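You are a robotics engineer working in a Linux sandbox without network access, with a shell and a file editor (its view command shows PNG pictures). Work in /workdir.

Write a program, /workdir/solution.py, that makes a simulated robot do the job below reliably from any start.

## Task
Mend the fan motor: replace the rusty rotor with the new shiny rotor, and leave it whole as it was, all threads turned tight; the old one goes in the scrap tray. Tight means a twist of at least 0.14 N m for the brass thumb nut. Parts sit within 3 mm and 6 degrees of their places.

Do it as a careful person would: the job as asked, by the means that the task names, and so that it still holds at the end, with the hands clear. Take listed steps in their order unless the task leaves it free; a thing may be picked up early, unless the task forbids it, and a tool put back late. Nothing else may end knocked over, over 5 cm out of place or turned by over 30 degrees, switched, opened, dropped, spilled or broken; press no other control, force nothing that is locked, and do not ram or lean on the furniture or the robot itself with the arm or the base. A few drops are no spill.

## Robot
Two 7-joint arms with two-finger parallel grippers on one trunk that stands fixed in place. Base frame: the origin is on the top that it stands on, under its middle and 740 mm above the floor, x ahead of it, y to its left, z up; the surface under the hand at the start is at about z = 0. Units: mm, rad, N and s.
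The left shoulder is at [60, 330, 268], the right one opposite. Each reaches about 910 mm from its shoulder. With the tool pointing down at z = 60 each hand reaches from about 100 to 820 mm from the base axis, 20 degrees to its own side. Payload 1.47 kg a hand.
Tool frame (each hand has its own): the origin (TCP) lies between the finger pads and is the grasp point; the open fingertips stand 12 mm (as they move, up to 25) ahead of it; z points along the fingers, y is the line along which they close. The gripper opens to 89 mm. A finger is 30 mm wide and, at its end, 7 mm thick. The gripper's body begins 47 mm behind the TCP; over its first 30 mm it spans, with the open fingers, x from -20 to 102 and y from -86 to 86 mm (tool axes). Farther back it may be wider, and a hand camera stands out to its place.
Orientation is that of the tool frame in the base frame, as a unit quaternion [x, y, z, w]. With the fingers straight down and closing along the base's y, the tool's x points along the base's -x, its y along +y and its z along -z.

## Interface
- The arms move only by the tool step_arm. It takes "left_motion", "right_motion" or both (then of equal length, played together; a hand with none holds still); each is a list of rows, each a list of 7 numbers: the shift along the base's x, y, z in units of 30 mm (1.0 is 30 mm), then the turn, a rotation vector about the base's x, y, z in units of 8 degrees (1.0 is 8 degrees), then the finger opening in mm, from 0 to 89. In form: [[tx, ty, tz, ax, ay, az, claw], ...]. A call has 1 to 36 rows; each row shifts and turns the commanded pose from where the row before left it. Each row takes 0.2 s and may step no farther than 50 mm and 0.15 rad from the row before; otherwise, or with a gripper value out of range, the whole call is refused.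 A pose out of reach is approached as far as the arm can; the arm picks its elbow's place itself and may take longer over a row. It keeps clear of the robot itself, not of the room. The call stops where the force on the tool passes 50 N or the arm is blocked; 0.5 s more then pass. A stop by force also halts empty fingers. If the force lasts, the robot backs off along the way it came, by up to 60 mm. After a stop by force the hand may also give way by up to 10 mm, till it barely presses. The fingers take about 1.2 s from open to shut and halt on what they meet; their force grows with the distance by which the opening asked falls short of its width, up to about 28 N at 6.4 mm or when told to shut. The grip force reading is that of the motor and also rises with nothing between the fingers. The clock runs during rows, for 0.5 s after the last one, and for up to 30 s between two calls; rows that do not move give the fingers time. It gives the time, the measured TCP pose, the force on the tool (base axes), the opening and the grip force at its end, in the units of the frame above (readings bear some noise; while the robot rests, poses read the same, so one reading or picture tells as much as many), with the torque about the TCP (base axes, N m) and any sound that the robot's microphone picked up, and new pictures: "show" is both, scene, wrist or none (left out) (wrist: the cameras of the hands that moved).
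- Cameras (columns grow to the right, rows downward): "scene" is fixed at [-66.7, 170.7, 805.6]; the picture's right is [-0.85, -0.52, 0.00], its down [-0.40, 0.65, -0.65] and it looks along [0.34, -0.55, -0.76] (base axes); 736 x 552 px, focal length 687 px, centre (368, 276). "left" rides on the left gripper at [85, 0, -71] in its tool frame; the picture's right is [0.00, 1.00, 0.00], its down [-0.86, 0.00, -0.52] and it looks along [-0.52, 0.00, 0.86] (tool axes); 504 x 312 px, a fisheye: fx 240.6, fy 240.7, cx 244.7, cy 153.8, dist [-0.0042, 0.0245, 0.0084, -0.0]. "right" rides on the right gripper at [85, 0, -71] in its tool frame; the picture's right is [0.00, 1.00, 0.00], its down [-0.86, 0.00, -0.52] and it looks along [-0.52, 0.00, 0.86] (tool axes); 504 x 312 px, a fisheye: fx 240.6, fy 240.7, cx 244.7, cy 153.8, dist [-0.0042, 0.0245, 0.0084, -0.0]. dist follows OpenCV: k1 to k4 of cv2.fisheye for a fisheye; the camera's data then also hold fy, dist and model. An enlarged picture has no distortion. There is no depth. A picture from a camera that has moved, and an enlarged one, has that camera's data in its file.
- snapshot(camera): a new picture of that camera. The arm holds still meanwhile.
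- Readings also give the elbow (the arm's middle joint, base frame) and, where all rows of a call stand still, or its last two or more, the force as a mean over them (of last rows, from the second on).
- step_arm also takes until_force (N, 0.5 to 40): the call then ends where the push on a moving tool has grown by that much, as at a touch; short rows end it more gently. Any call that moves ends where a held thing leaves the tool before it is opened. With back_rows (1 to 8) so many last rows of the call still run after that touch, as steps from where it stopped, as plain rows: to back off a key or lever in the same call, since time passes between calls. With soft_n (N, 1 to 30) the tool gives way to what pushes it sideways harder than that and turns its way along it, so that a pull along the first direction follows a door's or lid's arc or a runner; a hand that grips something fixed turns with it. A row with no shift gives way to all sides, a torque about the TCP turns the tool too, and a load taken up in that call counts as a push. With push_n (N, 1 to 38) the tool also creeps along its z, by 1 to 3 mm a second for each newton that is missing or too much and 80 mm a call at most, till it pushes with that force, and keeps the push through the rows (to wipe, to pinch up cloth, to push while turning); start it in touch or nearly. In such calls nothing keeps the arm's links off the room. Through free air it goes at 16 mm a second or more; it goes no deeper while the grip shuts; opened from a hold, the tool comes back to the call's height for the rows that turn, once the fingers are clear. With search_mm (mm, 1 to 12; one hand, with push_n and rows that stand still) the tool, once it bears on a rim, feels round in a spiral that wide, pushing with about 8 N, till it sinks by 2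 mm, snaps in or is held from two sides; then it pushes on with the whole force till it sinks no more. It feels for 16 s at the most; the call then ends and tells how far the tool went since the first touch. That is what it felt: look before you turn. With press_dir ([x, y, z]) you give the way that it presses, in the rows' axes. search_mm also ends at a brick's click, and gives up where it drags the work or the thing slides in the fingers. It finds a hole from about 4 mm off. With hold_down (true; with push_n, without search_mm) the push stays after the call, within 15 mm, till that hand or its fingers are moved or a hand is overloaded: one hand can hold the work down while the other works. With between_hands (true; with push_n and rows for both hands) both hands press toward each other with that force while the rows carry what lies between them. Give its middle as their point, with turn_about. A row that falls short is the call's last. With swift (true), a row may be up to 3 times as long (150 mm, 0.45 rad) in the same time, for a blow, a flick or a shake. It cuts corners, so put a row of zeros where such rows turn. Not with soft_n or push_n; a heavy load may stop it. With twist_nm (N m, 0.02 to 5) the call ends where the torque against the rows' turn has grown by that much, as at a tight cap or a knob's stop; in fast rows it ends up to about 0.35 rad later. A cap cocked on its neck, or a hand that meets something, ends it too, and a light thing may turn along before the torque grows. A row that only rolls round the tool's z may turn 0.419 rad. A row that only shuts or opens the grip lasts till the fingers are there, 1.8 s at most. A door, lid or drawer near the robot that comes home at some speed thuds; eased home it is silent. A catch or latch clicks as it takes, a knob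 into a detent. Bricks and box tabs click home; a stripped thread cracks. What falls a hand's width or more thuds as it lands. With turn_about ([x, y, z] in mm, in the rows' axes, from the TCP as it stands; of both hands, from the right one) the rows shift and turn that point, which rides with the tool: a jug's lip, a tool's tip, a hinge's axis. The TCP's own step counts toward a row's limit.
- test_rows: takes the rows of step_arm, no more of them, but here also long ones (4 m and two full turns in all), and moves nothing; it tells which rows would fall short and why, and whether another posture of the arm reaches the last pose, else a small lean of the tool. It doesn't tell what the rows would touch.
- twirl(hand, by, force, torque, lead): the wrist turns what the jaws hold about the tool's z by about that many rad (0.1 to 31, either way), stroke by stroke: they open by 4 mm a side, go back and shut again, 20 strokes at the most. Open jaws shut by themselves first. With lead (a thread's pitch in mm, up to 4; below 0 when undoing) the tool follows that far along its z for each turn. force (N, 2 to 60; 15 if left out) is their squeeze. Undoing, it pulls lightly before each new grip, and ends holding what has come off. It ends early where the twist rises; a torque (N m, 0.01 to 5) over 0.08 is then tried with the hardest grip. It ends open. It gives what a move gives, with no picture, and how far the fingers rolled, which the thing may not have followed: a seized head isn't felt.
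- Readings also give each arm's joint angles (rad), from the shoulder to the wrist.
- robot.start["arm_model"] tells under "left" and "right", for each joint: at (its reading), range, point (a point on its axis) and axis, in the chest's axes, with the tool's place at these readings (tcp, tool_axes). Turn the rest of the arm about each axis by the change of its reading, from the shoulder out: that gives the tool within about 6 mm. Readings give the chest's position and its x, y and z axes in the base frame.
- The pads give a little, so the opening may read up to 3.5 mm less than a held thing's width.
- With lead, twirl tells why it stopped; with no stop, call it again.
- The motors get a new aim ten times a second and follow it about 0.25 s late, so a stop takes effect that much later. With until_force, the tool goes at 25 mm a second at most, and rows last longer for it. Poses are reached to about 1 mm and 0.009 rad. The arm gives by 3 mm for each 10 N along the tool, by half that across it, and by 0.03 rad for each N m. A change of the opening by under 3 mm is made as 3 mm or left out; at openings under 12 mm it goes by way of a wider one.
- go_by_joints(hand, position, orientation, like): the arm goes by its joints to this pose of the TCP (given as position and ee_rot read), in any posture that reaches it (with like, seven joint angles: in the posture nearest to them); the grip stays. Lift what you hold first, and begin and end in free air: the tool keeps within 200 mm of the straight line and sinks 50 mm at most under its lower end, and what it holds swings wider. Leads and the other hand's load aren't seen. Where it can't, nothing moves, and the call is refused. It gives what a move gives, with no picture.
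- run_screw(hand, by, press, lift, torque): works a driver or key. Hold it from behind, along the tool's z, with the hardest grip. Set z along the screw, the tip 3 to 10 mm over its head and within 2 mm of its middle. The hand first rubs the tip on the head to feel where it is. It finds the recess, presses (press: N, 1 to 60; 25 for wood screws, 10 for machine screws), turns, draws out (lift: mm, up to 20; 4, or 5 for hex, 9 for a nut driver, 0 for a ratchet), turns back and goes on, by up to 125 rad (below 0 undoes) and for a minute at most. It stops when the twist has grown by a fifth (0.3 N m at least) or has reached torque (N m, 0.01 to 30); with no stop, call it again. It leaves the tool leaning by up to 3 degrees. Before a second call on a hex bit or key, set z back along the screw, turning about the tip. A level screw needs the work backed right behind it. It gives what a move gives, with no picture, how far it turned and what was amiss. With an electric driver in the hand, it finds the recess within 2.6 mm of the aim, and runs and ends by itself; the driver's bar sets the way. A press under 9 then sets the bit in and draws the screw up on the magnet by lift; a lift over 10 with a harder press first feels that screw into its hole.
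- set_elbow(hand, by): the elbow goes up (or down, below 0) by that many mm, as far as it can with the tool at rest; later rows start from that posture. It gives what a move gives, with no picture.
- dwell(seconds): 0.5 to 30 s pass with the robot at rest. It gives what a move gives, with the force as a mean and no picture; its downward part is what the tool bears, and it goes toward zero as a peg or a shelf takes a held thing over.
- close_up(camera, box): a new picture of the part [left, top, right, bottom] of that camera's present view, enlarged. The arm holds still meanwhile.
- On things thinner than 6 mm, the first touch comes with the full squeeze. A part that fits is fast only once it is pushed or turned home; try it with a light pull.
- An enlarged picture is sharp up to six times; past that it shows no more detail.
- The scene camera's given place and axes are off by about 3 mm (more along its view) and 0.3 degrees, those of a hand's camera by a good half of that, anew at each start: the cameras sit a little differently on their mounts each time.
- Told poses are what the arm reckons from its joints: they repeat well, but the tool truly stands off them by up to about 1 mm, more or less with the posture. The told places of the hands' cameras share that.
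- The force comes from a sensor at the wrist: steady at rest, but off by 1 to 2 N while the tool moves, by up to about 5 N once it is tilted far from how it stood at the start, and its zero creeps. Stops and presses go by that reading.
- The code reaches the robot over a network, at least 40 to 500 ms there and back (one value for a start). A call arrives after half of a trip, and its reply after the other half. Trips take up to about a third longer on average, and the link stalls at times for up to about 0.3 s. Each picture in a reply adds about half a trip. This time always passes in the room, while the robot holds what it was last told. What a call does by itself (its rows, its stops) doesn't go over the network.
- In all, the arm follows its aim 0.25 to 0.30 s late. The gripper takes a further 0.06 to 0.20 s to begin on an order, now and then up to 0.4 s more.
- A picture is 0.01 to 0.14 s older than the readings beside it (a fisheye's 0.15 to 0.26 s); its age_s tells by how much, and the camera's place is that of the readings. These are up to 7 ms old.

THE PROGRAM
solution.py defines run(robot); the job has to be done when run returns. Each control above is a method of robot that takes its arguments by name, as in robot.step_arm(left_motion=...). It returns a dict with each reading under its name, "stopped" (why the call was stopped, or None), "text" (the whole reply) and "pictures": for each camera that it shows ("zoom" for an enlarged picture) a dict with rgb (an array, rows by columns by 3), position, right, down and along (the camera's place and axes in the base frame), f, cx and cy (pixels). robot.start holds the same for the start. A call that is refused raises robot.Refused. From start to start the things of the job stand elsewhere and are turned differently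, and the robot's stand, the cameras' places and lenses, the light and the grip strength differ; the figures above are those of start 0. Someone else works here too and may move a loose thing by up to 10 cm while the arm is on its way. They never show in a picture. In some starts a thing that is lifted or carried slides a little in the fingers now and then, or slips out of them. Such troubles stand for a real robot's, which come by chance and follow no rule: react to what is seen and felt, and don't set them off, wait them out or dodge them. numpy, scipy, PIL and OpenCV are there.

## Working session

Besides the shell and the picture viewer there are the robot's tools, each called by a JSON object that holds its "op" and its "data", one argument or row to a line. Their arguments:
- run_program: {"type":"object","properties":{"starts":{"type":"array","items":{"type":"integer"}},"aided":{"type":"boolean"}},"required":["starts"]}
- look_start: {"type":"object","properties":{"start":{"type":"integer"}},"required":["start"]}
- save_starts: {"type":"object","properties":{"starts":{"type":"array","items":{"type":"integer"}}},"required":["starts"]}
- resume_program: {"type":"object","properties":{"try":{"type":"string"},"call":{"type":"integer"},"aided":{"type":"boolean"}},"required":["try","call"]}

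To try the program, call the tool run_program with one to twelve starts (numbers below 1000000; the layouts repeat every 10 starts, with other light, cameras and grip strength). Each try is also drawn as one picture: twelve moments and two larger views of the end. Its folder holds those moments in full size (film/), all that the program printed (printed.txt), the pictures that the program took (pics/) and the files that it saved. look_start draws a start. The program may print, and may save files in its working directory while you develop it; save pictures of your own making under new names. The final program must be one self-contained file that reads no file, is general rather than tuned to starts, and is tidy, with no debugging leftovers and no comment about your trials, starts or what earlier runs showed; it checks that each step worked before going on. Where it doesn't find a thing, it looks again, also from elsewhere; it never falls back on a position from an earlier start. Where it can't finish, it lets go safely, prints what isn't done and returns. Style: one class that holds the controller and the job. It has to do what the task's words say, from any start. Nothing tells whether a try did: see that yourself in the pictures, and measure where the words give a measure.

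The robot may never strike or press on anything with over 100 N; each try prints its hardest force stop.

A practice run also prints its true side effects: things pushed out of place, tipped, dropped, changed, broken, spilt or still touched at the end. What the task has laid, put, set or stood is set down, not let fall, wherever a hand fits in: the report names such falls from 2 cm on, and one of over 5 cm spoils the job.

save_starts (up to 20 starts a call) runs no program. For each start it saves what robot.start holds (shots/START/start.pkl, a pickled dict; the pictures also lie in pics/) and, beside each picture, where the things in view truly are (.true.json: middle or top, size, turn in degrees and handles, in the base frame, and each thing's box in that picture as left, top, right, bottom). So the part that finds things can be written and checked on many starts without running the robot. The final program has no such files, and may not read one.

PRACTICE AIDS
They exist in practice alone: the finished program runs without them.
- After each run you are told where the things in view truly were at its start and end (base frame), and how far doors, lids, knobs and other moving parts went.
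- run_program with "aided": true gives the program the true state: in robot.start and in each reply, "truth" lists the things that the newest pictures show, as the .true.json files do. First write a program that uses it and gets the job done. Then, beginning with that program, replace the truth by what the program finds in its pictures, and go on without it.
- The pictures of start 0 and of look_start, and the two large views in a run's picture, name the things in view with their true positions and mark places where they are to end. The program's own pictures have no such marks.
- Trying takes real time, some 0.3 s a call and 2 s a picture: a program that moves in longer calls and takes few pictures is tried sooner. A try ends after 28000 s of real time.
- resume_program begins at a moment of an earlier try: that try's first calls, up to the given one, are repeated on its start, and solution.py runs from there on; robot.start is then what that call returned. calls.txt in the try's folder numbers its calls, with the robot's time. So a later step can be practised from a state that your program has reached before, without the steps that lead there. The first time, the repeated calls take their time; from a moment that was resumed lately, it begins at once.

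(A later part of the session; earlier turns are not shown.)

```bash
cd /workdir && sed -n 900,1245p src/main.py
```

```text
        """Turns the held cover so that its ears are over the studs, at this height of the hand or above it."""
        self.sight_in_hand()
        error, depth = wrap(yaw_of(self.seat_of(self.cover)[1] @ self.cover.rot.T), 60), clear - self.aim[0][2]
        if abs(error) > (3 if depth > 10 else 1):
            self.lift(max(depth, 0))
            self.play(self.roll_rows(error))

    def insert(self, part, seat, depths):
        """Lowers the held part toward a seat and lets go if it bears within depths over it; tells whether it did."""
        if part.shape is NUT and self.sight_in_hand() > 2:
            return False
        heading = yaw_of(self.seat_of(part)[1] @ self.hold[1].T) if part is self.cover else self.outward(seat)
        facing = pointing_down(heading)
        tcp, short = seat - facing @ self.hold[0], np.inf
        self.roll_to(heading)
        self.reach(at_height(tcp, self.TRAVEL_HEIGHT - 5), facing)
        self.reach(tcp + (part.entry + 15) * UP)
        for width in (3, 3, 0) if part.shape is NUT else (3, 4, 6, 0):
            if part is self.cover:
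                self.square_cover(tcp[2] + 18)
            self.feel_down(tcp[2] + depths[0] - 3, 4)
            short, before = self.pose()[0][2] - tcp[2], short
            if depths[0] < short < depths[1] and apart(self.pose()[0], tcp) < (4.5 if part.shape is NUT else 9):
                self.release()
                self.move(at_height(self.aim[0], self.LOOK_HEIGHT), pace=20)
                return True
            if short < depths[1] or not width:
                break
            if short > before - 1:
                self.lift(2)
                self.move(at_height(tcp, self.aim[0][2]), facing, until_force=6)
            self.play([self.row()] * 2, push_n=4, search_mm=width)
            self.move(self.aim[0] + 0.5 * UP)
        self.lift(part.entry + 15 - short)
        return False

    def is_seated(self, part):
        """Checks a part that is in the motor: the rotor by its height, the cover by its ears."""
        if part is self.new_rotor:
            raised = self.feel_shaft()
            return raised is not None and abs(raised) < 3
        if part is self.cover:
            place, rot = part.place, part.rot = self.seat_of(part)
            return self.sight(part, 4) and apart(part.place, place) < 2.5 and abs(yaw_of(part.rot @ rot.T)) < 4
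        return True

    def put_on(self, part):
        """Sets a part into its seat; a nut only onto the start of its thread."""
        for _ in range(5):
            if part.in_motor:
                self.take_off(part)
            self.pick_up(part)
            for _ in range(2):
                self.visit_motor()
                part.in_motor = self.insert(part, self.seat_of(part)[0], (2.5, 6.2) if part.shape is NUT else (-2, 8))
                if part.in_motor:
                    break
            else:
                self.put_aside(part)
            if part.in_motor and self.is_seated(part):
                return
        raise RuntimeError(f'the {part.name} does not go on')

    # ---- parts that have fallen

    def recover(self, part):
        """Frees the fingers after a slip, and notes where to look for the part first."""
        self.held, here = None, self.pose()[0]
        self.play([self.claw_row(part.opening), self.row()])
        self.straighten()
        part.in_motor = apart(here, self.seat_of(part)[0]) < 15
        part.place, part.tilt, part.stray = at_height(here, self.floor_at(here)), 0, part.shape is NUT

    def straighten(self):
        """Takes the hand up, and out of any lean."""
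        self.rise(self.TRAVEL_HEIGHT)
        self.move(self.aim[0], pointing_down(yaw_of(self.aim[1])))

    def first_feasible(self, part, poses, least):
        """The first of these poses of the hand that has this much room and is in reach from above, or None."""
        for (tcp, facing), room in zip(poses, self.hand_room(part, poses)):
            above, heading = at_height(tcp, self.TRAVEL_HEIGHT), yaw_of(facing)
            route = [(above, pointing_down(self.outward(tcp))), (above, pointing_down(heading)), (above, facing)]
            if room > least and abs(wrap(heading - self.outward(tcp))) < 150 and self.in_reach([*route, (tcp, facing)]):
                return tcp, facing
        return None

    def hover(self, tcp, facing):
        """Brings the hand from above to a little over a pose."""
        self.travel(tcp)
        self.roll_to(yaw_of(facing))
        self.reach(self.aim[0], facing)
        self.move(tcp + 45 * UP, until_force=8)

    def stray_grip(self, part):
        """A pose in which the fingers reach to the floor and shut across the part; leaned, where it lies in a corner."""
        poses, is_rotor = [], part in self.rotors
        point = part.place + part.radius * UP + 74 * is_rotor * part.rot[:, 0]
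        for lean, x in ((0, 0 if is_rotor else -7), (-25, 4)):
            ahead = self.FINGERS - (part.radius - 2 + (15 - x) * np.sin(np.radians(lean))) / np.cos(np.radians(lean))
            for twist in (0, 180) if part.tilt % 180 else sorted(range(-135, 136, 15), key=abs):
                facing = pointing_down(yaw_of(part.rot) + twist, lean)
                poses.append((point - facing @ (x, 0, ahead), facing))
        for least in (6, 0, -8, -22):
            if pose := self.first_feasible(part, poses, least):
                return pose
        raise RuntimeError(f'the {part.name} is out of reach')

    def rescue(self, part):
        """Brings a stray nut or spacer a step nearer to standing upright in the open."""
        self.claw, pose = part.opening, self.stray_grip(part)
        for _ in range(3):
            self.hover(*pose)
            if not self.sight_stray(part, 8):
                break
            _, facing = pose = self.stray_grip(part)
            lean = np.degrees(np.arcsin(facing[2, 0]))
            if not part.tilt and lean > -1 and part.place[2] in (0, REST_TOP):
                part.stray = False
                break
            if np.linalg.norm(rotvec_of(facing @ self.aim[1].T)) < 0.4 and self.close_on(part, pose):
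                top_rises = part is self.spacer or part.tilt == 180 or facing[:, 0] @ part.rot[:, 0] > 0
                self.set_down_leaned(part, min(lean + part.tilt * top_rises, 66))
                break
            self.straighten()
        self.straighten()

    def set_down_leaned(self, part, lean):
        """Sets the held part on a free spot with the hand leaned, from where it tips onto its nearest face."""
        self.lift(25)
        self.straighten()
        spots = self.free_spots(part)[::5]
        poses = [(spot + 12 * UP - 20 * facing[:, 2], facing) for spot in spots for twist in (90, -90, 125, -125, 60, -60)
                 for facing in [pointing_down(self.outward(spot) + twist, lean)]]
        pose = self.first_feasible(part, poses, 10)
        if not pose:
            raise RuntimeError(f'there is no room to stand the {part.name} up')
        self.hover(*pose)
        self.feel_down(pose[0][2] - 12, 2.5)
        self.release()
        part.place, part.tilt = pose[0] - 12 * UP + 20 * pose[1][:, 2], 0
        part.place[2] = self.floor_at(part.place)

    def stand_rotor_up(self, rotor):
        """Draws a lying rotor up by the end of its shaft, walks the hand over its foot, and puts it in a socket."""
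        floor, footward = rotor.place[2], -rotor.rot[:, 0]
        self.claw, pose, rotor.stray = rotor.opening, self.stray_grip(rotor), False
        self.hover(*pose)
        if not self.close_on(rotor, pose):
            return self.straighten()
        self.lift(115)
        self.move(self.aim[0], pointing_down(yaw_of(self.aim[1])))
        self.feel_down(floor + 70, 2)
        shift = np.sqrt(max(110 ** 2 - (self.aim[0][2] - floor - 7) ** 2, 0))
        for _ in range(4):
            self.move(self.aim[0] + shift * footward, pace=2, push_n=4)
            rotor.place = under_hand = at_height(self.aim[0], floor)
            self.sight(rotor, 12)
            shift = 1.9 * (rotor.place - under_hand) @ footward
            if abs(shift) < 2:
                break
        self.hold, rotor.tilt = ((self.aim[0][2] - floor) * UP, self.aim[1].T), 0
        self.put_aside(rotor)

    # ---- the nuts

    def stroke_range(self, nut):
        """How far the hand can roll to either side at the nut."""
        tcp, middle = nut.place + nut.grip * UP, self.outward(nut.place)
        for half in (140, 120, 100, 80, 60):
            if self.in_reach([(tcp, pointing_down(middle + twist)) for twist in (0, -half, 0, half)]):
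                return half
        raise RuntimeError(f'the hand cannot turn at the {nut.name}')

    def grip_on_stud(self, nut, height, way):
        """Grips a nut that sits this high over its seat, ready to turn it that way; gives the stroke, or 0."""
        nut.place = on_stud = self.seat_of(nut)[0] + height * UP
        self.claw = nut.opening
        self.reach(at_height(on_stud, self.LOOK_HEIGHT), pointing_down(self.outward(on_stud)), pace=25)
        half = self.stroke_range(nut)
        if not self.sight(nut, 4):
            return 0
        if nut.handled and apart(nut.place, on_stud) > 1.5:
            nut.place = on_stud
        self.remember_seat(nut)
        self.roll_to(self.outward(nut.place) - way * half)
        self.tare()
        return 2 * way * half * self.close_on(nut)

    def stroke(self, nut, degrees, **guards):
        """Turns the nut, leading it along its thread; tells whether the turn was stopped."""
        lead = self.PITCH * degrees / 360 + np.sign(degrees) * self.PRELOAD
        self.held = nut
        return self.play([self.claw_row(0), self.row(lead * UP), *self.roll_rows(degrees), self.row()], **guards)

    def regrip(self, nut, twist):
        """Lets go of the nut, gives way to the side that it pushed to, and rolls to this twist of the wrist."""
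        side_force = at_height(self.load(), 0)
        if np.linalg.norm(side_force) > 4:
            nut.place = nut.place + 0.2 * side_force
        self.held, shift = None, nut.place + nut.grip * UP - self.aim[0]
        self.play([self.claw_row(nut.opening - 2), self.row(shift), *self.roll_rows(twist - self.twist())])
        self.tare()

    def unscrew(self, nut):
        """Turns a nut till it no longer holds the hand down, and lifts it off, if it is on its stud."""
        for _ in range(3):
            self.visit_motor()
            degrees = self.grip_on_stud(nut, 3 * nut.handled, 1)
            if degrees:
                break
        else:
            return
        for _ in range(int(11 * 360 / degrees)):
            self.stroke(nut, degrees)
            nut.place = nut.place + self.PITCH * degrees / 360 * UP
            if self.load()[2] > -1.6 and not self.move(self.aim[0] + 14 * UP, pace=3, until_force=5):
                return
            self.regrip(nut, -degrees / 2)
        raise RuntimeError(f'the {nut.name} does not come off')

    def run_down(self, nut):
        """Turns a nut down from the start of its thread; tells whether it went all the way and is tight."""
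        degrees, turns = self.grip_on_stud(nut, nut.place[2] - NUT_SEAT, -1), 0
        for _ in range(int(13 * 360 / -degrees) if degrees else 0):
            stopped = self.stroke(nut, degrees, twist_nm=0.12)
            gain = (-degrees / 2 - self.twist()) / 360
            turns += gain
            nut.place[2] = max(nut.place[2] - self.PITCH * gain, NUT_SEAT + 1)
            if stopped and turns > 4 and self.tighten(nut):
                return True
            self.regrip(nut, -degrees / 2)
        return False

    def tighten(self, nut):
        """Turns a seated nut on in small steps; tells whether it took well over the twist asked for."""
        self.regrip(nut, 45)
        self.play([self.claw_row(0), self.row()])
        twists = [0]
        while len(twists) < 20 and sorted(twists)[-2:][0] < 1.6 * self.TIGHT:
            self.play(self.roll_rows(-4), twist_nm=0.35)
            twists.append(self.load()[5])
        self.play([self.claw_row(nut.opening), self.row()])
        return sorted(twists)[-2] > 1.3 * self.TIGHT

    def screw_on(self, nut):
        for _ in range(3):
            self.put_on(nut)
            tight = self.run_down(nut)
            self.move(at_height(self.aim[0], self.LOOK_HEIGHT), pace=20)
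            if tight:
                return
        raise RuntimeError(f'the {nut.name} does not get tight')

    # ---- the rusty rotor

    def stand_in_tray(self, rotor):
        """Sets the foot of the held rotor down at one end of the tray, a little aslant; gives the way that it leans."""
        place, rot = self.tray
        plans = [(sign * rot[:, 0], yaw_of(rot) + flip) for sign in (1, -1) for flip in (0, 180)]
        for way, heading in sorted(plans, key=lambda plan: abs(wrap(plan[1] - self.outward(place)))):
            facing = turn(np.cross(UP, way) * np.radians(10)) @ pointing_down(heading)
            start, end = place - 60 * way + TRAY_FLOOR * UP - rotor.grip * facing[:, 2], place + 55 * way + 45 * UP
            route = [at_height(start, 200), start, end, at_height(end, 200)]
            if self.in_reach([(self.aim[0], pointing_down(heading)), *((point, facing) for point in route)]):
                self.roll_to(heading)
                self.reach(route[0], facing, pace=20)
                self.reach(start + 45 * UP, pace=25)
                if not self.feel_down(start[2] - 20, 1.5) or self.aim[0][2] > start[2] + 20:
                    raise RuntimeError('the floor of the tray is not where it should be')
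                return way
        raise RuntimeError('the tray is out of reach')

    def lean_over(self, way):
        """Leads the top of the standing rotor down an arc, so that it pivots in the pads till it lies on its core."""
        length, lean = self.aim[0][2] - TRAY_FLOOR - 7, np.radians(np.arange(4, 81, 4))
        sin, cos = np.sin(lean), np.cos(lean)
        path = (np.outer(length * sin - np.interp(lean, (1, 1.4), (0, 12)), way)
                + np.outer(np.maximum(length * cos + 4 * sin, (length - 21) * cos + 22 * sin), UP))
        path += self.aim[0] - path[0]
        for _ in range(6):
            ahead = path[np.argmin(np.linalg.norm(path - self.aim[0], axis=1)) + 1:]
            if not self.play([self.row(shift) for shift in np.diff([self.aim[0], *ahead], axis=0)], until_force=12):
                return
            path += 3 * way + UP

    def scrap(self, rotor):
        """Lays the rotor in the tray."""
        rotor.seat = self.new_rotor.seat = at_height(self.cover.seat[0], ROTOR_SEAT), np.eye(3)
        self.fetch(rotor)
        self.visit_tray()
        self.lean_over(self.stand_in_tray(rotor))
        self.release()
        self.move(at_height(self.aim[0], 200), pace=25)
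        self.visit_tray()
        for twist in (0, 60, -60):
            self.roll_to(self.outward(self.tray[0]) + twist)
            place, _, score = search(self.look(self.tray[0], 220), LYING_ROTOR, self.tray[0], 80, 2, range(0, 180, 10))
            if score > 0.35 and outside(self.tray, TRAY_HALF, place) < 0:
                return
        raise RuntimeError(f'the {rotor.name} is not to be seen in the tray')

    # ---- the whole job

    def persist(self, step, part):
        """Runs a step, and takes it up again whenever the part slips out of the fingers."""
        for _ in range(8):
            try:
                return step(part)
            except InterruptedError as slip:
                print(slip)
                self.recover(part)
        raise RuntimeError(f'the {part.name} keeps slipping out of the fingers')

    def let_go(self):
        """Sets down what the hand still holds, where it is if it can go nowhere else, and takes the hand away."""
        try:
            if self.held:
                self.put_aside(self.held)
        except self.troubles:
            held, self.held = self.held, None
            if held:
                self.feel_down(self.FINGERS + 2, 3)
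        self.play([self.claw_row(self.cover.opening), self.row()])
        self.rise(self.TRAVEL_HEIGHT)

    def run(self):
        steps = [('take off', self.take_off, part) for part in (*self.nuts, self.cover, self.spacer)]
        steps += [('scrap', self.scrap, self.old_rotor)]
        steps += [('fit', self.put_on, part) for part in (self.new_rotor, self.spacer, self.cover)]
        steps += [('screw on', self.screw_on, nut) for nut in reversed(self.nuts)]
        try:
            self.survey()
            self.calibrate()
            self.study_rest()
            self.plan_spots()
            while steps:
                self.persist(*steps[0][1:])
                del steps[0]
        except self.troubles as trouble:
            print(f'Stopped: {trouble}. Not done:', ', '.join(f'{verb} the {part.name}' for verb, _, part in steps))
        self.let_go()


def run(robot):
    FanMotorJob(robot).run()
```

```bash
cd /workdir && cat tmp/x1.py tmp/xlib.py mkres.py src/dev.py lg.sh ev.sh tmp/edlib.py
```

```text
def _drop(self, part, place, height, heading=None, lean=0):
    place = at_height(place, 0)
    self.travel(place)
    heading = self.outward(place) + (heading or 0)
    self.roll_to(heading)
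    self.reach(self.aim[0], pointing_down(heading, lean))
    self.move(at_height(place, height), pace=25)
    self.held = None
    _w('#### DROP', part.name)
    self.recover(part)
def _try(self, step, part):
    try: self.persist(step, part); print('ok', part.name, self.robot.n)
    except RuntimeError as e: print(e, self.robot.n); self.let_go()
def _run(self):
    if self.robot.n == 203:
        self.recover(self.spacer)
        self.persist(self.pick_up, self.spacer)
        _drop(self, self.spacer, (180, 590), 40, 90, 60)
        _try(self, self.put_on, self.spacer)
        nut = self.nuts[0]
        self.persist(self.pick_up, nut)
        _drop(self, nut, (200, 640), 90, -125, 66)
        _try(self, self.take_off, nut)
    else:
        r = self.old_rotor
        r.seat = self.new_rotor.seat = at_height(self.cover.seat[0], ROTOR_SEAT), np.eye(3)
        self.fetch(r)
        _drop(self, r, (320, -420), 150, 90, 15)
        _try(self, self.scrap, r)
        r = self.new_rotor
        self.pick_up(r)
        _drop(self, r, (320, -140), 160, 90, 15)
        _try(self, self.put_on, r)
FanMotorJob.run = _run
def _drop(self, part, place, height, heading=None, lean=0):
    place = at_height(place, 0)
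    self.travel(place)
    heading = self.outward(place) + (heading or 0)
    self.roll_to(heading)
    self.reach(self.aim[0], pointing_down(heading, lean))
    self.move(at_height(place, height), pace=25)
    self.held = None
    _w('#### DROP', part.name)
    self.recover(part)
def _try(self, step, part):
    try: self.persist(step, part); print('ok', part.name, self.robot.n)
    except RuntimeError as e: print(e, self.robot.n); self.let_go()
"""mkres.py RUN  |  mkres.py experiment.py RUN:CALL ... : builds solution.py that resumes with the job's state at those calls"""
import sys, pickle, zlib, base64
if len(sys.argv) < 3: print(' '.join('%d:%s(%s)' % k for k in pickle.load(open(f'runs/{sys.argv[1]}/states.pkl', 'rb'))[0])); sys.exit()
out = []
for a in sys.argv[2:]:
    run, n = a.split(':'); n = int(n)
    states, start = pickle.load(open(f'runs/{run}/states.pkl', 'rb'))
    key = [k for k in states if k[0] == n][0]
    refused = k = 0
    for l in open(f'runs/{run}/log.txt'):
        w = l.split()
        if w and w[0].isdigit(): k = int(w[0])
        if 'REFUSED' in l and k < n: refused += 1
    t = [float(l.split()[1]) for l in open(f'runs/{run}/calls.txt') if l.split()[0] == str(n)][0]
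    out.append((t, n, states[key], start)); print(run, key, 'call', n, t)
blob = base64.b64encode(zlib.compress(pickle.dumps(out), 9))
open('solution.py', 'w').write(open('src/main.py').read() + open('src/dev.py').read() + f'_RESUME = {blob!r}\n' + open(sys.argv[1]).read())


# ======================= development wrapper (never in the final file) =======================
import functools, traceback, time as _time, pickle as _pickle
np.set_printoptions(precision=2, suppress=True, linewidth=250)
_LOG = open('log.txt', 'w', buffering=1)
def _w(*a): print(*a, file=_LOG)
def _f(x):
    if isinstance(x, SimpleNamespace): return getattr(x, 'name', 'view')
    if isinstance(x, np.ndarray):
        if x.shape == (3, 3): return 'yaw%.1f/tilt%.1f' % (yaw_of(x), np.degrees(np.arccos(min(1, abs(x[2, 2])))))
        return str(x) if x.size < 8 else 'arr%d' % len(x)
    if isinstance(x, (tuple, list)): return '(' + ' '.join(_f(v) for v in x) + ')' if len(x) < 8 else 'list%d' % len(x)
    if isinstance(x, (float, np.floating)): return '%.2f' % x
    return str(x)[:40]
class _Proxy:
    def __init__(s, robot):
        s.r = robot; s.start = robot.start; s.Refused = robot.Refused; s.n = 0; s.truth = {}; s.job = None; s.t0 = _time.time()
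        s.note_truth(robot.start)
    def note_truth(s, r):
        seen = {}
        for t in r.get('truth') or []:
            if 'centre' in t and t['name'] not in ('blue work t-shirt',):
                seen.setdefault(t['name'], []).append((*[int(v) for v in t['centre']], int(t.get('yaw', 0)), t.get('tilt')))
        for k, v in seen.items():
            if not set(v) <= set(s.truth.get(k, [])):
                _w('        T', k, ' '.join(str(x).replace(' ', '') for x in v)); s.truth[k] = v
    def __getattr__(s, name):
        def call(**kw):
            try: r = getattr(s.r, name)(**kw)
            except s.Refused as e:
                _w('      REFUSED', name, str(e)[:300]); raise
            s.n += 1; h = s.job.hand
            extra = {k: v for k, v in kw.items() if k in ('until_force', 'twist_nm', 'push_n', 'search_mm', 'box', 'by')}
            rows = kw.get(h + '_motion')
            if name == 'test_rows': _w('   %3d test' % s.n, r['text'][:160].replace('\n', ' '))
            elif name == 'dwell': pass
            elif name in ('snapshot', 'close_up'): _w('   %3d' % s.n, name, kw.get('box', ''))
            else:
                R = Rotation.from_quat(r[h + '_ee_rot']).as_matrix()
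                txt = [l for l in r['text'].split('\n') if not l.startswith(('left_', 'right_', 'chest', 't:', 'stops so far', 'truth')) and l.strip() and 'joints allow' not in l]
                _w('   %3d %s%s t%.1f r%.0f' % (s.n, name[:4], len(rows) if rows else '', r['t'], _time.time() - s.t0), np.array(r[h + '_position']), _f(R), 'F', np.array(r[h + '_contact_force']), 'T', np.array(r[h + '_ft_torque']), 'op', r[h + '_opening'], r[h + '_grip_force'], 'q3 %.2f' % r[h + '_joint angles'][2], extra or '', ' | '.join(txt)[:330])
            s.note_truth(r)
            return r
        return call
def _trace(fn, name, skip=0, enter=False):
    @functools.wraps(fn)
    def g(*a, **k):
        if enter: _w('==', name, *[_f(x) for x in a[skip:]])
        out = fn(*a, **k)
        if out is not None: _w('      ->', name, *([] if enter else [_f(x) for x in a[skip:][:3]]), '=>', _f(out))
        return out
    return g
_search0 = search; _search1 = _trace(search, 'search', 1)
import sys as _sys
def search(*a, **k): return (_search0 if _sys._getframe(1).f_code.co_name == '<genexpr>' else _search1)(*a, **k)
_best0 = best_of
def best_of(ms):
    ms = list(ms); b = _best0(ms)
    _w('      -> best', _f(b), {t: round(max(m[2] for m in ms if m[3] == t), 2) for t in {m[3] for m in ms}} if len(b) > 3 else '')
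    return b
fit = _trace(fit, 'fit', 1)
for _n in ('sight_stray rescue stray_grip set_down_leaned stand_rotor_up hover feel_shaft sight_in_hand square_cover is_seated stand_in_tray lean_over let_go visit_tray locate fetch insert put_on run_down take_off cover_is_on plan_spots grip_on_stud choose_heading survey calibrate study_rest choose_spot sight close_on release take_from_motor pick_up put_aside check_in_hand lower_into put_in_motor stroke_range unscrew screw_on tighten scrap visit_motor visit_rest recover'.split()):
    if hasattr(FanMotorJob, _n): setattr(FanMotorJob, _n, _trace(getattr(FanMotorJob, _n), _n, 1, True))
_note = FanMotorJob.note
def _note2(self, reply, aim=None):
    try: _note(self, reply, aim)
    finally:
        if aim is not None: _E.write('%d %s\n' % (self.robot.n, ' '.join('%.2f' % v for v in (*(self.pose()[0] - aim[0]), *np.degrees(rotvec_of(self.pose()[1] @ aim[1].T))))))
        if self.held is not None and self.hold is not None:
            here, facing = self.pose(); p = here + facing @ self.hold[0]
            key = {'nut': 'brass thumb nut', 'cover': 'motor end cover', 'spacer': 'nylon spacer'}.get(self.held.name.split()[-1], self.held.name)
            ts = [t for t in reply.get('truth') or [] if t['name'] == key and 'centre' in t]
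            if ts:
                t = min(ts, key=lambda t: np.linalg.norm(np.array(t['centre']) - p))
                _H.write('%d %s %s tilt %s\n' % (self.robot.n, self.held.name, np.round(facing.T @ (np.array(t['centre']) - p) + [0, 0, self.held.height / 2], 1), t.get('tilt')))
FanMotorJob.note = _note2
_E = open('err.txt', 'w', buffering=1); _H = open('hold.txt', 'w', buffering=1)
import copy as _copy
_STATES = {}; _RESUME = None
def _keep(name):
    fn = getattr(FanMotorJob, name)
    def g(self, *a, **k):
        _STATES.setdefault((self.robot.n, name, a[0].name if a else ''), _pickle.dumps({k_: v for k_, v in vars(self).items() if k_ not in ('robot', 'reply', 'troubles')}))
        return fn(self, *a, **k)
    setattr(FanMotorJob, name, g)
for _n in 'take_off put_aside scrap put_on pick_up insert run_down recover'.split(): _keep(_n)
def _slim(start):
    return {k: ({c: {**p, 'rgb': np.zeros(p['rgb'].shape, np.uint8)} for c, p in v.items()} if k == 'pictures' else v) for k, v in start.items() if k != 'truth'}
def run(robot):
    p = _Proxy(robot); p.job = FanMotorJob(p)
    if _RESUME:
        import base64, zlib
        _, p.n, state, p.start = min(_pickle.loads(zlib.decompress(base64.b64decode(_RESUME))), key=lambda e: abs(e[0] - robot.start['t']))
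        vars(p.job).update(_pickle.loads(state)); p.job.troubles = RuntimeError, InterruptedError, p.Refused
        fresh = FanMotorJob(p)
        for a, b in zip(p.job.parts, fresh.parts):
            for k, v in vars(b).items():
                if k not in ('place', 'rot', 'seat', 'spot', 'in_motor', 'handled', 'tilt', 'stray') or not hasattr(a, k): setattr(a, k, v)
    try: p.job.run()
    except Exception:
        _w(traceback.format_exc()); print(traceback.format_exc().strip().split('\n')[-1])
    print('calls', p.n, 't', p.job.reply['t'], 'real', round(_time.time() - p.t0))
    _pickle.dump((_STATES, _slim(p.start)), open('states.pkl', 'wb'))
#!/bin/bash
# lg.sh run from-call to-call [exclude] [width]
awk -v a=$2 -v b=$3 '{ if ($1 ~ /^[0-9]+$/) n=$1; if (n>=a && n<=b) print }' runs/$1/log.txt | sed -E "s/ +/ /g; s/\[ /[/g; s/ \]/]/g; s/ r[0-9]+ / /; s/ t[0-9]+\.[0-9] / /; s/ q3 [-0-9.]+//; s/stopped in row ([0-9]+) \((right|left) hand\): the force on the tool changed.*/TOUCH\1/; s/\{'until_force': ([0-9.]+)\}/uf\1/; s/\/tilt0.0//g; s/brass thumb //; s/motor end //" | grep -v -E "${4:-^$}" | cut -c1-${5:-170}
#!/bin/bash
# ev.sh rundir : compact list of notable events
python - "$1" <<'P'
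import sys,re
n=0; out=[]
for l in open(f'runs/{sys.argv[1]}/log.txt'):
    w=l.split()
    if not w: continue
    if w[0].isdigit(): n=int(w[0])
    if w[0]=='==' and w[1] in('sight','insert','close_on','recover','tighten','grip_on_stud'): cur={w[1]:' '.join(w[2:5])[:18]}; last={**globals().get('last',{}),**cur}
    if w[0]=='==' and w[1]=='recover': out.append(f'{n}:SLIP {last["recover"]}')
    if w[0]=='->' and w[-1]=='False': out.append(f'{n}:{w[1]}-({last.get(w[1],"").split("(")[0].strip()})')
    if 'search_mm' in l: out.append(f'{n}:spiral')
    if 'REFUSED' in l: out.append(f'{n}:REFUSED')
    if 'heard' in l: out.append(f'{n}:'+re.search(r'heard: \w+',l).group(0))
    if 'out of reach' in l and ' test ' not in l: out.append(f'{n}:short')
prev=None
for l in open(f'runs/{sys.argv[1]}/hold.txt'):
    m=re.match(r'(\d+) (.*) \[(.*)\] tilt (\w+)',l); v=[float(x) for x in m[3].split()]
    big=(abs(v[0])>2.2 or abs(v[1])>2.2 or abs(v[2])>2.5 or int(m[4])>3) and max(map(abs,v))<30 and 'rusty' not in m[2]
    if big and prev!=m[2]: out.append(f'{m[1]}:HOLD {m[2]} {v} t{m[4]}')
    prev=m[2] if big else None
print(sys.argv[1],' | '.join(sorted(out,key=lambda s:int(s.split(':')[0]))))
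P
s = open('/workdir/src/main.py').read()
def rep(a, b, n=1):
    global s
    assert s.count(a) == n, (s.count(a), a)
    s = s.replace(a, b)
def between(a, b, new):
    global s
    i = s.index(a); j = s.index(b, i)
    s = s[:i] + new + s[j:]
def save():
    compile(s, 'main', 'exec'); open('/workdir/src/main.py', 'w').write(s)
```

```bash
cd /workdir && ./lg.sh 022_start70 300 380 'test|fit|close_up' 200 | head -130; cat runs/022_start70/printed.txt
```

```text
 300 step1 [270. -527.5 29.6] yaw-116.1/tilt0.4 F [-0.2 0.1 -0.4] T [-0.04 -0.03 0.] op 25.9 0.0 uf4 TOUCH1
 T rusty rotor (295,-480,33,-25,68)
 -> close_on => False
 301 step8 [268.6 -527.6 279.7] yaw-116.1/tilt0.4 F [-0.4 0.8 -0.3] T [-0.12 -0.04 0.] op 25.9 0.1 
 T rusty rotor (295,-481,32,-26,67)
 302 step1 [268.6 -527.5 280.] yaw-116.1/tilt0.1 F [-0.6 0.6 -0.6] T [-0.09 -0.08 0.01] op 25.9 0.1 
== let_go
 303 step2 [268.6 -527.5 279.9] yaw-116.1/tilt0.1 F [-0.5 0.6 -0.6] T [-0.09 -0.06 0.01] op 40.0 0.1 
== pick_up shiny rotor
== locate shiny rotor
 304 go_b [207.5 -288.2 279.6] yaw15.9/tilt0.1 F [-0.2 0.5 -0.9] T [-0.08 -0.02 0.] op 40.0 0.1 
 305 go_b [270.5 -84.6 279.6] yaw49.5/tilt0.2 F [-0.4 0.6 -0.7] T [-0.09 -0.06 0.01] op 40.0 0.0 
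== sight shiny rotor 12
 -> search arr40 [270.73 -83.97 12.] 12 => ([272.33 -85.57 12.] yaw0.0 0.91)
 -> sight => True
== choose_heading shiny rotor [272.79 -85.32 12.] 15
== choose_heading shiny rotor [272.79 -85.32 12.] 6
 -> choose_heading => 153.99
 309 step5 [270.9 -84. 279.8] yaw153.7/tilt0.3 F [-0.3 0.6 -0.6] T [-0.1 -0.04 0.] op 25.9 0.1 
 310 step2 [273.2 -85.3 197.5] yaw153.7/tilt0.2 F [-0.4 0.4 -0.6] T [-0.08 -0.06 0.] op 25.9 0.0 
 311 step1 [273.2 -84.7 177.2] yaw153.7/tilt0.1 F [-0.6 0.6 -0.6] T [-0.09 -0.08 0.] op 25.9 0.1 uf5 
== sight shiny rotor 5
 -> search arr40 [272.79 -85.32 12.] 5 => ([271.19 -86.12 12.] yaw0.0 0.94)
 -> sight => True
== close_on shiny rotor
 314 step1 [272.2 -85.5 177.5] yaw153.8 F [-0.3 0.6 -0.7] T [-0.09 -0.04 0.01] op 25.9 0.0 
 315 step2 [271.8 -85.3 127.6] yaw153.8/tilt0.1 F [-0.4 0.5 -0.7] T [-0.08 -0.04 0.] op 25.9 0.0 uf4 
 316 step2 [271.7 -85.5 127.4] yaw153.8/tilt0.1 F [-0.4 0.5 -0.7] T [-0.07 -0.04 0.] op 7.7 27.7 
 -> close_on => True
 317 step1 [271.7 -85.5 152.6] yaw153.8/tilt0.1 F [-0.5 0.7 -3.9] T [-0.1 -0.07 0.] op 7.7 27.5 uf9 
 T shiny rotor (272,-86,100,-88,0)
 318 step4 [270.9 -85.4 280.2] yaw153.8/tilt0.1 F [-0.3 0.7 -3.5] T [-0.1 -0.05 -0.01] op 7.7 28.0 
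 T shiny rotor (272,-86,228,-88,0)
 319 go_b [320.3 -140. 280.] yaw36.1 F [-0.5 0.9 -3.8] T [-0.12 -0.07 -0.01] op 7.7 28.1 
 T shiny rotor (319,-141,227,155,0)
 320 step4 [319.8 -139.8 280.2] yaw126.1/tilt0.1 F [-0.6 0.9 -3.6] T [-0.14 -0.07 0.] op 7.7 27.6 
 T shiny rotor (320,-141,227,-115,0)
 321 step2 [320.3 -140.1 280.3] yaw126.3/tilt15.0 F [-0.9 1. -3.8] T [-0.17 -0.11 0.] op 7.7 28.2 
 T shiny rotor (313,-130,229,-116,15)
 322 step5 [319.4 -140.7 159.4] yaw126.1/tilt14.7 F [-0.9 1.1 -3.6] T [-0.2 -0.11 0.] op 7.7 28.5 
 T shiny rotor (312,-131,108,-116,14)
#### DROP shiny rotor
== recover shiny rotor
 323 step2 [319.4 -139.7 160.] yaw126.1/tilt14.7 F [-0.6 1.1 -1.1] T [-0.15 -0.03 0.] op 25.9 0.1 
 T shiny rotor (336,-184,22,-162,90)
 T fan motor leaflet (473,-288,133,-84,0)
 324 step4 [319.2 -139.9 280.1] yaw126.2/tilt14.8 F [-0.8 1.3 -1.1] T [-0.18 -0.07 0.] op 25.9 0.2 
 325 step2 [319.8 -140. 280.5] yaw126.1/tilt0.1 F [-0.3 0.7 -1.] T [-0.11 -0.05 0.] op 25.9 0.1 
== put_on shiny rotor
== pick_up shiny rotor
== locate shiny rotor
 326 go_b [319.8 -140.7 280.3] yaw35.9/tilt0.1 F [-0.5 0.4 -1.] T [-0.07 -0.08 0.] op 25.9 0.0 
== sight shiny rotor 12
 -> search arr40 [319.4 -140.7 0.] 12 => ([331.4 -152.7 0.] yaw0.0 0.24)
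 -> sight => False
== sight_stray shiny rotor 22
 -> best ([328.96 -161.74 0.] yaw0.0 0.67 90 285.72) {90: 0.67}
 -> sight_stray => False
== visit_rest
 330 go_b [215.2 -32.7 280.2] yaw62.4 F [-0.5 0.8 -0.8] T [-0.13 -0.06 -0.01] op 25.9 0.1 
 333 go_b [319.4 -140.5 279.7] yaw35.9 F [-0.4 0.8 -0.8] T [-0.12 -0.06 0.] op 25.9 0.1 
== sight shiny rotor 12
 -> search arr40 [319.4 -140.7 0.] 12 => ([331.4 -152.7 0.] yaw0.0 0.25)
 -> sight => False
== sight_stray shiny rotor 22
 -> best ([328.96 -161.74 0.] yaw0.0 0.68 90 285.72) {90: 0.68}
 -> sight_stray => False
 337 go_b [319.4 -140.5 279.8] yaw36.1/tilt0.3 F [-0.7 0.7 -0.9] T [-0.11 -0.09 0.01] op 25.9 0.1 
 -> search arr48 [319.4 -140.7 5.] 130 => ([329.4 -163.2 5.] yaw-72.0 0.71)
 340 go_b [329.1 -162.9 279.8] yaw31.8/tilt0.2 F [-0.3 0.5 -0.8] T [-0.07 -0.04 -0.01] op 25.9 0.1 
== sight shiny rotor 12
 -> search arr40 [329.4 -163.2 0.] 12 => ([335. -158.4 0.] yaw-72.0 0.28)
 -> sight => False
== sight_stray shiny rotor 22
 -> best ([329.4 -163.2 0.] yaw0.0 0.77 90 287.76) {90: 0.77}
 -> sight_stray => True
== stand_rotor_up shiny rotor
== stray_grip shiny rotor
 -> stray_grip => ([351.98 -233.67 27.4] yaw-72.2)
== hover [351.98 -233.67 27.4] yaw-72.2
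 345 go_b [352. -234. 280.2] yaw18.4/tilt0.1 F [-0.6 0.6 -0.7] T [-0.11 -0.09 0.] op 25.9 0.0 
 346 step4 [351.6 -233.6 279.6] yaw-72.6/tilt0.2 F [-0.4 1.1 -0.9] T [-0.16 -0.05 0.] op 25.9 0.0 
 347 step1 [351.7 -233.7 279.7] yaw-72.3/tilt0.2 F [-0.5 1.1 -0.8] T [-0.17 -0.07 0.] op 25.9 0.0 
 348 step5 [351.7 -233.5 71.7] yaw-72.3/tilt0.1 F [-0.5 1.2 -0.7] T [-0.17 -0.08 0.] op 25.9 0.0 uf8 
== close_on shiny rotor ([351.98 -233.67 27.4] yaw-72.2)
 349 step1 [352. -233.4 72.1] yaw-72.3/tilt0.2 F [-0.5 1.2 -0.7] T [-0.17 -0.08 0.] op 25.9 0.0 
 350 step1 [352.5 -233.2 40.4] yaw-72.3/tilt0.1 F [-0.4 0.8 -0.8] T [-0.11 -0.06 0.] op 25.9 0.2 uf4 TOUCH1
 T fan motor leaflet (474,-288,133,-84,0)
 -> close_on => False
 351 step7 [351.6 -233.1 280.] yaw-72.3/tilt0.1 F [-0.7 0.6 -1.] T [-0.09 -0.07 0.] op 25.9 0.0 
 352 step1 [351.9 -233. 280.2] yaw-72.3/tilt0.2 F [-0.3 0.7 -1.1] T [-0.1 -0.03 0.] op 25.9 0.0 
== locate shiny rotor
 353 go_b [329.3 -163.3 280.6] yaw31.8/tilt0.2 F [-0.7 0.9 -0.8] T [-0.15 -0.11 -0.01] op 25.9 0.2 
== sight shiny rotor 12
 -> search arr40 [329.4 -163.2 0.] 12 => ([335.8 -160. 0.] yaw-72.2 0.28)
 -> sight => False
== sight_stray shiny rotor 22
 -> best ([329.4 -163.2 0.] yaw0.0 0.77 90 287.76) {90: 0.77}
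 -> sight_stray => True
== stand_rotor_up shiny rotor
== stray_grip shiny rotor
 -> stray_grip => ([351.98 -233.67 27.4] yaw-72.2)
== hover [351.98 -233.67 27.4] yaw-72.2
 358 go_b [352. -233.8 280.3] yaw18.5/tilt0.3 F [-0.6 0.8 -1.1] T [-0.14 -0.08 0.01] op 25.9 0.1 
 359 step4 [351.9 -233.6 279.8] yaw-72.8/tilt0.2 F [-0.5 0.7 -1.] T [-0.1 -0.08 0.] op 25.9 0.0 
 360 step1 [351.9 -233.3 280.2] yaw-72.5/tilt0.2 F [-0.6 0.5 -1.] T [-0.09 -0.08 -0.01] op 25.9 0.1 
 361 step5 [352. -233.1 72.4] yaw-72.5/tilt0.4 F [-0.4 0.7 -0.7] T [-0.11 -0.05 0.01] op 25.9 0.1 uf8 
== close_on shiny rotor ([351.98 -233.67 27.4] yaw-72.2)
 362 step1 [352. -233.1 72.6] yaw-72.5/tilt0.4 F [-0.3 0.8 -0.8] T [-0.12 -0.04 0.] op 25.9 0.0 
 363 step2 [351.8 -233.7 27.3] yaw-72.5/tilt0.3 F [-1.4 1.4 -0.2] T [-0.18 -0.16 0.04] op 25.9 0.0 uf4 TOUCH2
 T fan motor leaflet (480,-287,133,-85,0)
 -> close_on => False
 364 step8 [351.5 -234.2 280.3] yaw-72.5/tilt0.3 F [-0.4 0.8 -0.8] T [-0.13 -0.06 0.] op 25.9 0.1 
 365 step1 [352.2 -233.6 280.2] yaw-72.5/tilt0.2 F [-0.4 1. -0.7] T [-0.14 -0.06 0.] op 25.9 0.1 
== locate shiny rotor
 366 go_b [328.8 -163.2 279.8] yaw31.8/tilt0.1 F [-0.3 0.6 -0.7] T [-0.1 -0.04 -0.01] op 25.9 0.1 
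== sight shiny rotor 12
 -> search arr40 [329.4 -163.2 0.] 12 => ([336.6 -160.8 0.] yaw-72.2 0.27)
 -> sight => False
== sight_stray shiny rotor 22
 -> best ([329.4 -163.2 0.] yaw0.0 0.73 90 287.76) {90: 0.73}
 -> sight_stray => True
== stand_rotor_up shiny rotor
== stray_grip shiny rotor
 -> stray_grip => ([351.98 -233.67 27.4] yaw-72.2)
== hover [351.98 -233.67 27.4] yaw-72.2
 371 go_b [352.2 -233.6 280.] yaw18.3/tilt0.3 F [-0.5 0.9 -0.8] T [-0.14 -0.06 0.] op 25.9 0.1 
 372 step4 [351.7 -233.3 280.1] yaw-72.4/tilt0.1 F [-0.6 0.8 -0.7] T [-0.13 -0.08 0.] op 25.9 0.1 
 373 step1 [351.9 -233.3 280.4] yaw-72.0/tilt0.2 F [-0.4 0.7 -0.6] T [-0.11 -0.06 0.01] op 25.9 0.1 
 374 step5 [351.1 -233.6 72.4] yaw-72.0/tilt0.2 F [-0.3 0.8 -1.1] T [-0.12 -0.04 0.01] op 25.9 0.1 uf8 
the rusty rotor cannot be picked up 302
the shiny rotor cannot be picked up 500
calls 501 t 836.7 real 987
```

```bash
cd /workdir && ./lg.sh 022_start70 375 500 'test|fit|close_up|== sight|-> search|-> sight|== stray|== hover|== locate|go_b|step4 |step1 .*2[78][0-9]\.' 170 | head -110
```

```text
 375 step1 [351.3 -233.5 72.7] yaw-72.0/tilt0.2 F [-0.3 1. -1.] T [-0.15 -0.05 0.01] op 25.9 0.1 
 376 step2 [352.2 -233.4 28.] yaw-72.0/tilt0.2 F [-0.4 0.8 -0.7] T [-0.12 -0.07 0.] op 25.9 0.0 uf4 
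 377 step2 [352.4 -233.4 27.9] yaw-72.2/tilt0.5 F [0. 1.2 -0.7] T [-0.14 -0.07 -0.04] op 7.2 27.8 
 -> close_on => True
 378 step3 [351.8 -233.7 142.9] yaw-72.0/tilt0.6 F [-0.2 0.6 -3.8] T [-0.28 -0.09 0.] op 7.2 28.0 uf9 
 T shiny rotor (335,-184,137,-162,90)
 379 step1 [351.8 -233.7 142.7] yaw-72.0/tilt0.6 F [-0.2 0.6 -3.7] T [-0.29 -0.09 0.] op 7.2 27.6 
 380 step19 [352. -233.9 70.] yaw-72.0/tilt0.2 F [-0.4 0.6 -3.6] T [-0.29 -0.12 0.] op 7.2 28.0 uf2 
 T shiny rotor (335,-184,64,-162,90)
 381 step36 [330.8 -166. 33.5] yaw-72.2/tilt0.5 F [1.2 -1.6 -0.9] T [-0.14 -0.03 -0.03] op 7.2 27.7 {'push_n': 4} 
 T shiny rotor (314,-117,31,-165,94)
 T nylon spacer (139,-111,18,-38,0)
 T motor parts rest (215,-33,15,-88,0)
 382 step10 [323.9 -146.2 30.9] yaw-72.0/tilt0.5 F [0.3 -0.1 -0.5] T [-0.13 0. 0.] op 7.2 28.0 {'push_n': 4} 
 T shiny rotor (308,-97,31,-166,96)
 T nylon spacer (134,-108,18,-38,0)
 T cover (175,-28,31,-40,0)
 T motor parts rest (210,-31,15,-88,0)
== put_aside shiny rotor
== visit_rest
 385 step8 [323.3 -146.5 278.1] yaw-72.3/tilt0.4 F [-0.2 1.3 -3.9] T [-0.38 -0.08 -0.01] op 7.2 28.0 
 T shiny rotor (308,-97,277,-166,95)
 T shiny rotor (192,-79,279,-32,95)
== insert shiny rotor [265.81 -82.22 12.] (-3 15)
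 T shiny rotor (182,-73,279,-43,95)
 390 step2 [266.2 -82.9 275.] yaw50.6/tilt0.1 F [-0.4 0.4 -3.8] T [0.09 -0.19 0.] op 7.2 27.7 
 T shiny rotor (233,-123,274,-43,95)
 T shiny rotor (232,-124,113,-43,95)
 392 step20 [265.4 -82.6 55.5] yaw50.6/tilt0.1 F [-0.5 0.6 -3.5] T [0.05 -0.19 0.01] op 7.2 27.9 uf4 TOUCH18
 T shiny rotor (232,-123,54,-43,95)
== release
 393 step2 [265.5 -82.5 55.6] yaw50.6/tilt0.1 F [-0.1 0.8 -0.6] T [-0.1 -0.02 0.01] op 25.6 0.1 
 T shiny rotor (250,-133,27,148,80)
 394 step8 [265.4 -83. 197.3] yaw50.6/tilt0.2 F [-0.3 1.1 -1.] T [-0.16 -0.05 0.] op 25.6 0.0 
 -> insert => True
 395 step3 [265.4 -82.6 280.1] yaw50.6/tilt0.1 F [-0.3 0.5 -0.9] T [-0.08 -0.05 0.] op 25.6 0.1 
 -> best ([267.73 -61.18 12.] yaw0.0 0.36 90 258.29) {90: 0.36}
== visit_rest
 -> best ([269.14 -61.42 12.] yaw0.0 0.36 90 255.13) {90: 0.36}
 -> best ([242.23 -155.54 0.] yaw0.0 0.76 90 72.54) {90: 0.76}
== stand_rotor_up shiny rotor
 -> stray_grip => ([264.43 -84.95 27.4] yaw72.5)
 418 step5 [264.2 -85.3 72.4] yaw72.6/tilt0.2 F [-0.2 0.7 -1.] T [-0.11 -0.02 0.] op 25.6 0.0 uf8 
== close_on shiny rotor ([264.43 -84.95 27.4] yaw72.5)
 419 step1 [264.2 -85.2 72.6] yaw72.6/tilt0.2 F [-0.3 0.6 -1.1] T [-0.1 -0.03 0.] op 25.6 0.1 
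 420 step2 [264.7 -85.2 55.2] yaw72.5/tilt0.2 F [-0.4 0.4 -0.4] T [-0.14 -0.08 -0.01] op 25.6 0.1 uf4 TOUCH2
 -> close_on => False
 421 step7 [264.4 -85.1 280.9] yaw72.6/tilt0.2 F [-0.4 0.8 -1.4] T [-0.13 -0.06 -0.01] op 25.6 0.0 
 -> best ([242.23 -155.54 0.] yaw0.0 0.76 90 72.55) {90: 0.76}
== stand_rotor_up shiny rotor
 -> stray_grip => ([264.42 -84.95 27.4] yaw72.6)
 431 step5 [264.4 -84.9 72.5] yaw72.6/tilt0.4 F [-0.6 0.3 -0.9] T [-0.04 -0.09 0.] op 25.6 0.0 uf8 
== close_on shiny rotor ([264.42 -84.95 27.4] yaw72.6)
 432 step1 [264.4 -84.9 72.7] yaw72.6/tilt0.4 F [-0.5 0.3 -1.] T [-0.04 -0.08 0.01] op 25.6 0.0 
 433 step1 [264.8 -85. 55.1] yaw72.6/tilt0.4 F [-0.1 0.6 -1.1] T [-0.09 -0.04 -0.01] op 25.6 0.1 uf4 TOUCH1
 -> close_on => False
 434 step7 [264.1 -85. 279.4] yaw72.6/tilt0.6 F [-0.2 0.5 -1.3] T [-0.08 -0.03 -0.01] op 25.6 0.0 
 -> best ([242.23 -155.54 0.] yaw0.0 0.74 90 72.55) {90: 0.74}
== stand_rotor_up shiny rotor
 -> stray_grip => ([264.42 -84.95 27.4] yaw72.6)
 444 step5 [264.3 -84.6 72.2] yaw72.8/tilt0.5 F [-0.5 0.5 -0.8] T [-0.07 -0.07 0.01] op 25.6 0.1 uf8 
== close_on shiny rotor ([264.42 -84.95 27.4] yaw72.6)
 445 step1 [264.3 -84.6 72.4] yaw72.8/tilt0.5 F [-0.5 0.5 -0.8] T [-0.08 -0.07 0.01] op 25.6 0.1 
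 446 step1 [264.6 -84.8 55.4] yaw72.6/tilt0.5 F [-0.3 0.6 -1.1] T [-0.08 -0.05 0.01] op 25.6 0.1 uf4 TOUCH1
 -> close_on => False
 447 step7 [264.3 -85.3 279.7] yaw72.8/tilt0.4 F [-0.3 0.3 -0.9] T [-0.04 -0.04 0.] op 25.6 0.1 
 -> best ([242.23 -155.54 0.] yaw0.0 0.76 90 72.55) {90: 0.76}
== stand_rotor_up shiny rotor
 -> stray_grip => ([264.42 -84.95 27.4] yaw72.6)
 457 step5 [264.5 -85.4 72.8] yaw72.3/tilt0.3 F [-0.2 0.5 -0.6] T [-0.06 -0.03 0.] op 25.6 0.1 uf8 
== close_on shiny rotor ([264.42 -84.95 27.4] yaw72.6)
 458 step1 [264.2 -85.7 72.5] yaw72.3/tilt0.4 F [-0.2 0.7 -0.7] T [-0.1 -0.02 0.] op 25.6 0.0 
 459 step1 [264.9 -85.4 55.3] yaw72.3/tilt0.3 F [-0.3 0.2 -0.2] T [-0.1 -0.08 -0.01] op 25.6 0.1 uf4 TOUCH1
 -> close_on => False
 460 step7 [264.1 -86.2 279.9] yaw72.3/tilt0.4 F [-0.6 0.7 -1.2] T [-0.11 -0.09 0.] op 25.6 0.0 
 -> best ([242.23 -153.63 0.] yaw0.0 0.76 90 72.55) {90: 0.76}
== stand_rotor_up shiny rotor
 -> stray_grip => ([264.42 -83.03 27.4] yaw72.6)
 470 step5 [263.9 -83.7 72.2] yaw72.8/tilt0.4 F [-0.6 0.4 -1.1] T [-0.05 -0.08 0.01] op 25.6 0.1 uf8 
== close_on shiny rotor ([264.42 -83.03 27.4] yaw72.6)
 471 step1 [263.9 -83.7 72.4] yaw72.8/tilt0.5 F [-0.5 0.5 -1.2] T [-0.06 -0.07 0.01] op 25.6 0.0 
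 472 step2 [264.2 -83.7 55.7] yaw72.8/tilt0.4 F [-0.6 0.8 -0.6] T [-0.08 -0.08 0.01] op 25.6 0.0 uf4 TOUCH2
 -> close_on => False
 473 step7 [264. -84. 279.2] yaw72.8/tilt0.3 F [-0.2 0.7 -1.2] T [-0.11 -0.03 0.] op 25.6 0.1 
 -> best ([242.23 -155.54 0.] yaw0.0 0.76 90 72.86) {90: 0.76}
== stand_rotor_up shiny rotor
 -> stray_grip => ([264.03 -84.83 27.4] yaw72.9)
 483 step5 [263.5 -85.3 72.9] yaw73.0/tilt0.2 F [-0.6 0.8 -0.9] T [-0.12 -0.09 0.01] op 25.6 0.0 uf8 
== close_on shiny rotor ([264.03 -84.83 27.4] yaw72.9)
 484 step1 [263.5 -85.2 73.1] yaw73.0/tilt0.1 F [-0.7 0.8 -0.9] T [-0.11 -0.1 0.01] op 25.6 0.0 
 485 step2 [263.6 -85. 55.5] yaw73.0/tilt0.1 F [-1.2 0.4 0.4] T [-0.11 -0.14 0.] op 25.6 0.1 uf4 TOUCH2
 -> close_on => False
 486 step7 [263.5 -85.7 279.8] yaw73.0/tilt0.2 F [-0.5 1. -0.6] T [-0.15 -0.08 0.] op 25.6 0.1 
 -> best ([242.23 -155.54 0.] yaw0.0 0.75 90 72.55) {90: 0.75}
== stand_rotor_up shiny rotor
 -> stray_grip => ([264.42 -84.95 27.4] yaw72.6)
 496 step5 [264.4 -84.5 72.9] yaw72.7/tilt0.2 F [-0.8 1. -0.9] T [-0.13 -0.13 0.] op 25.6 0.2 uf8 
== close_on shiny rotor ([264.42 -84.95 27.4] yaw72.6)
 497 step1 [264.2 -84.7 72.8] yaw72.8/tilt0.1 F [-0.9 0.8 -0.7] T [-0.12 -0.13 0.] op 25.6 0.1 
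 498 step1 [265. -84.8 55.2] yaw72.7/tilt0.2 F [-0.9 0.5 -0.5] T [-0.11 -0.15 0.] op 25.6 0.6 uf4 TOUCH1
 T nylon spacer (133,-108,18,-38,0)
 -> close_on => False
 499 step7 [264.1 -85.1 279.9] yaw72.8/tilt0.1 F [-0.8 0.9 -0.8] T [-0.16 -0.1 -0.01] op 25.6 0.1 
== let_go
```

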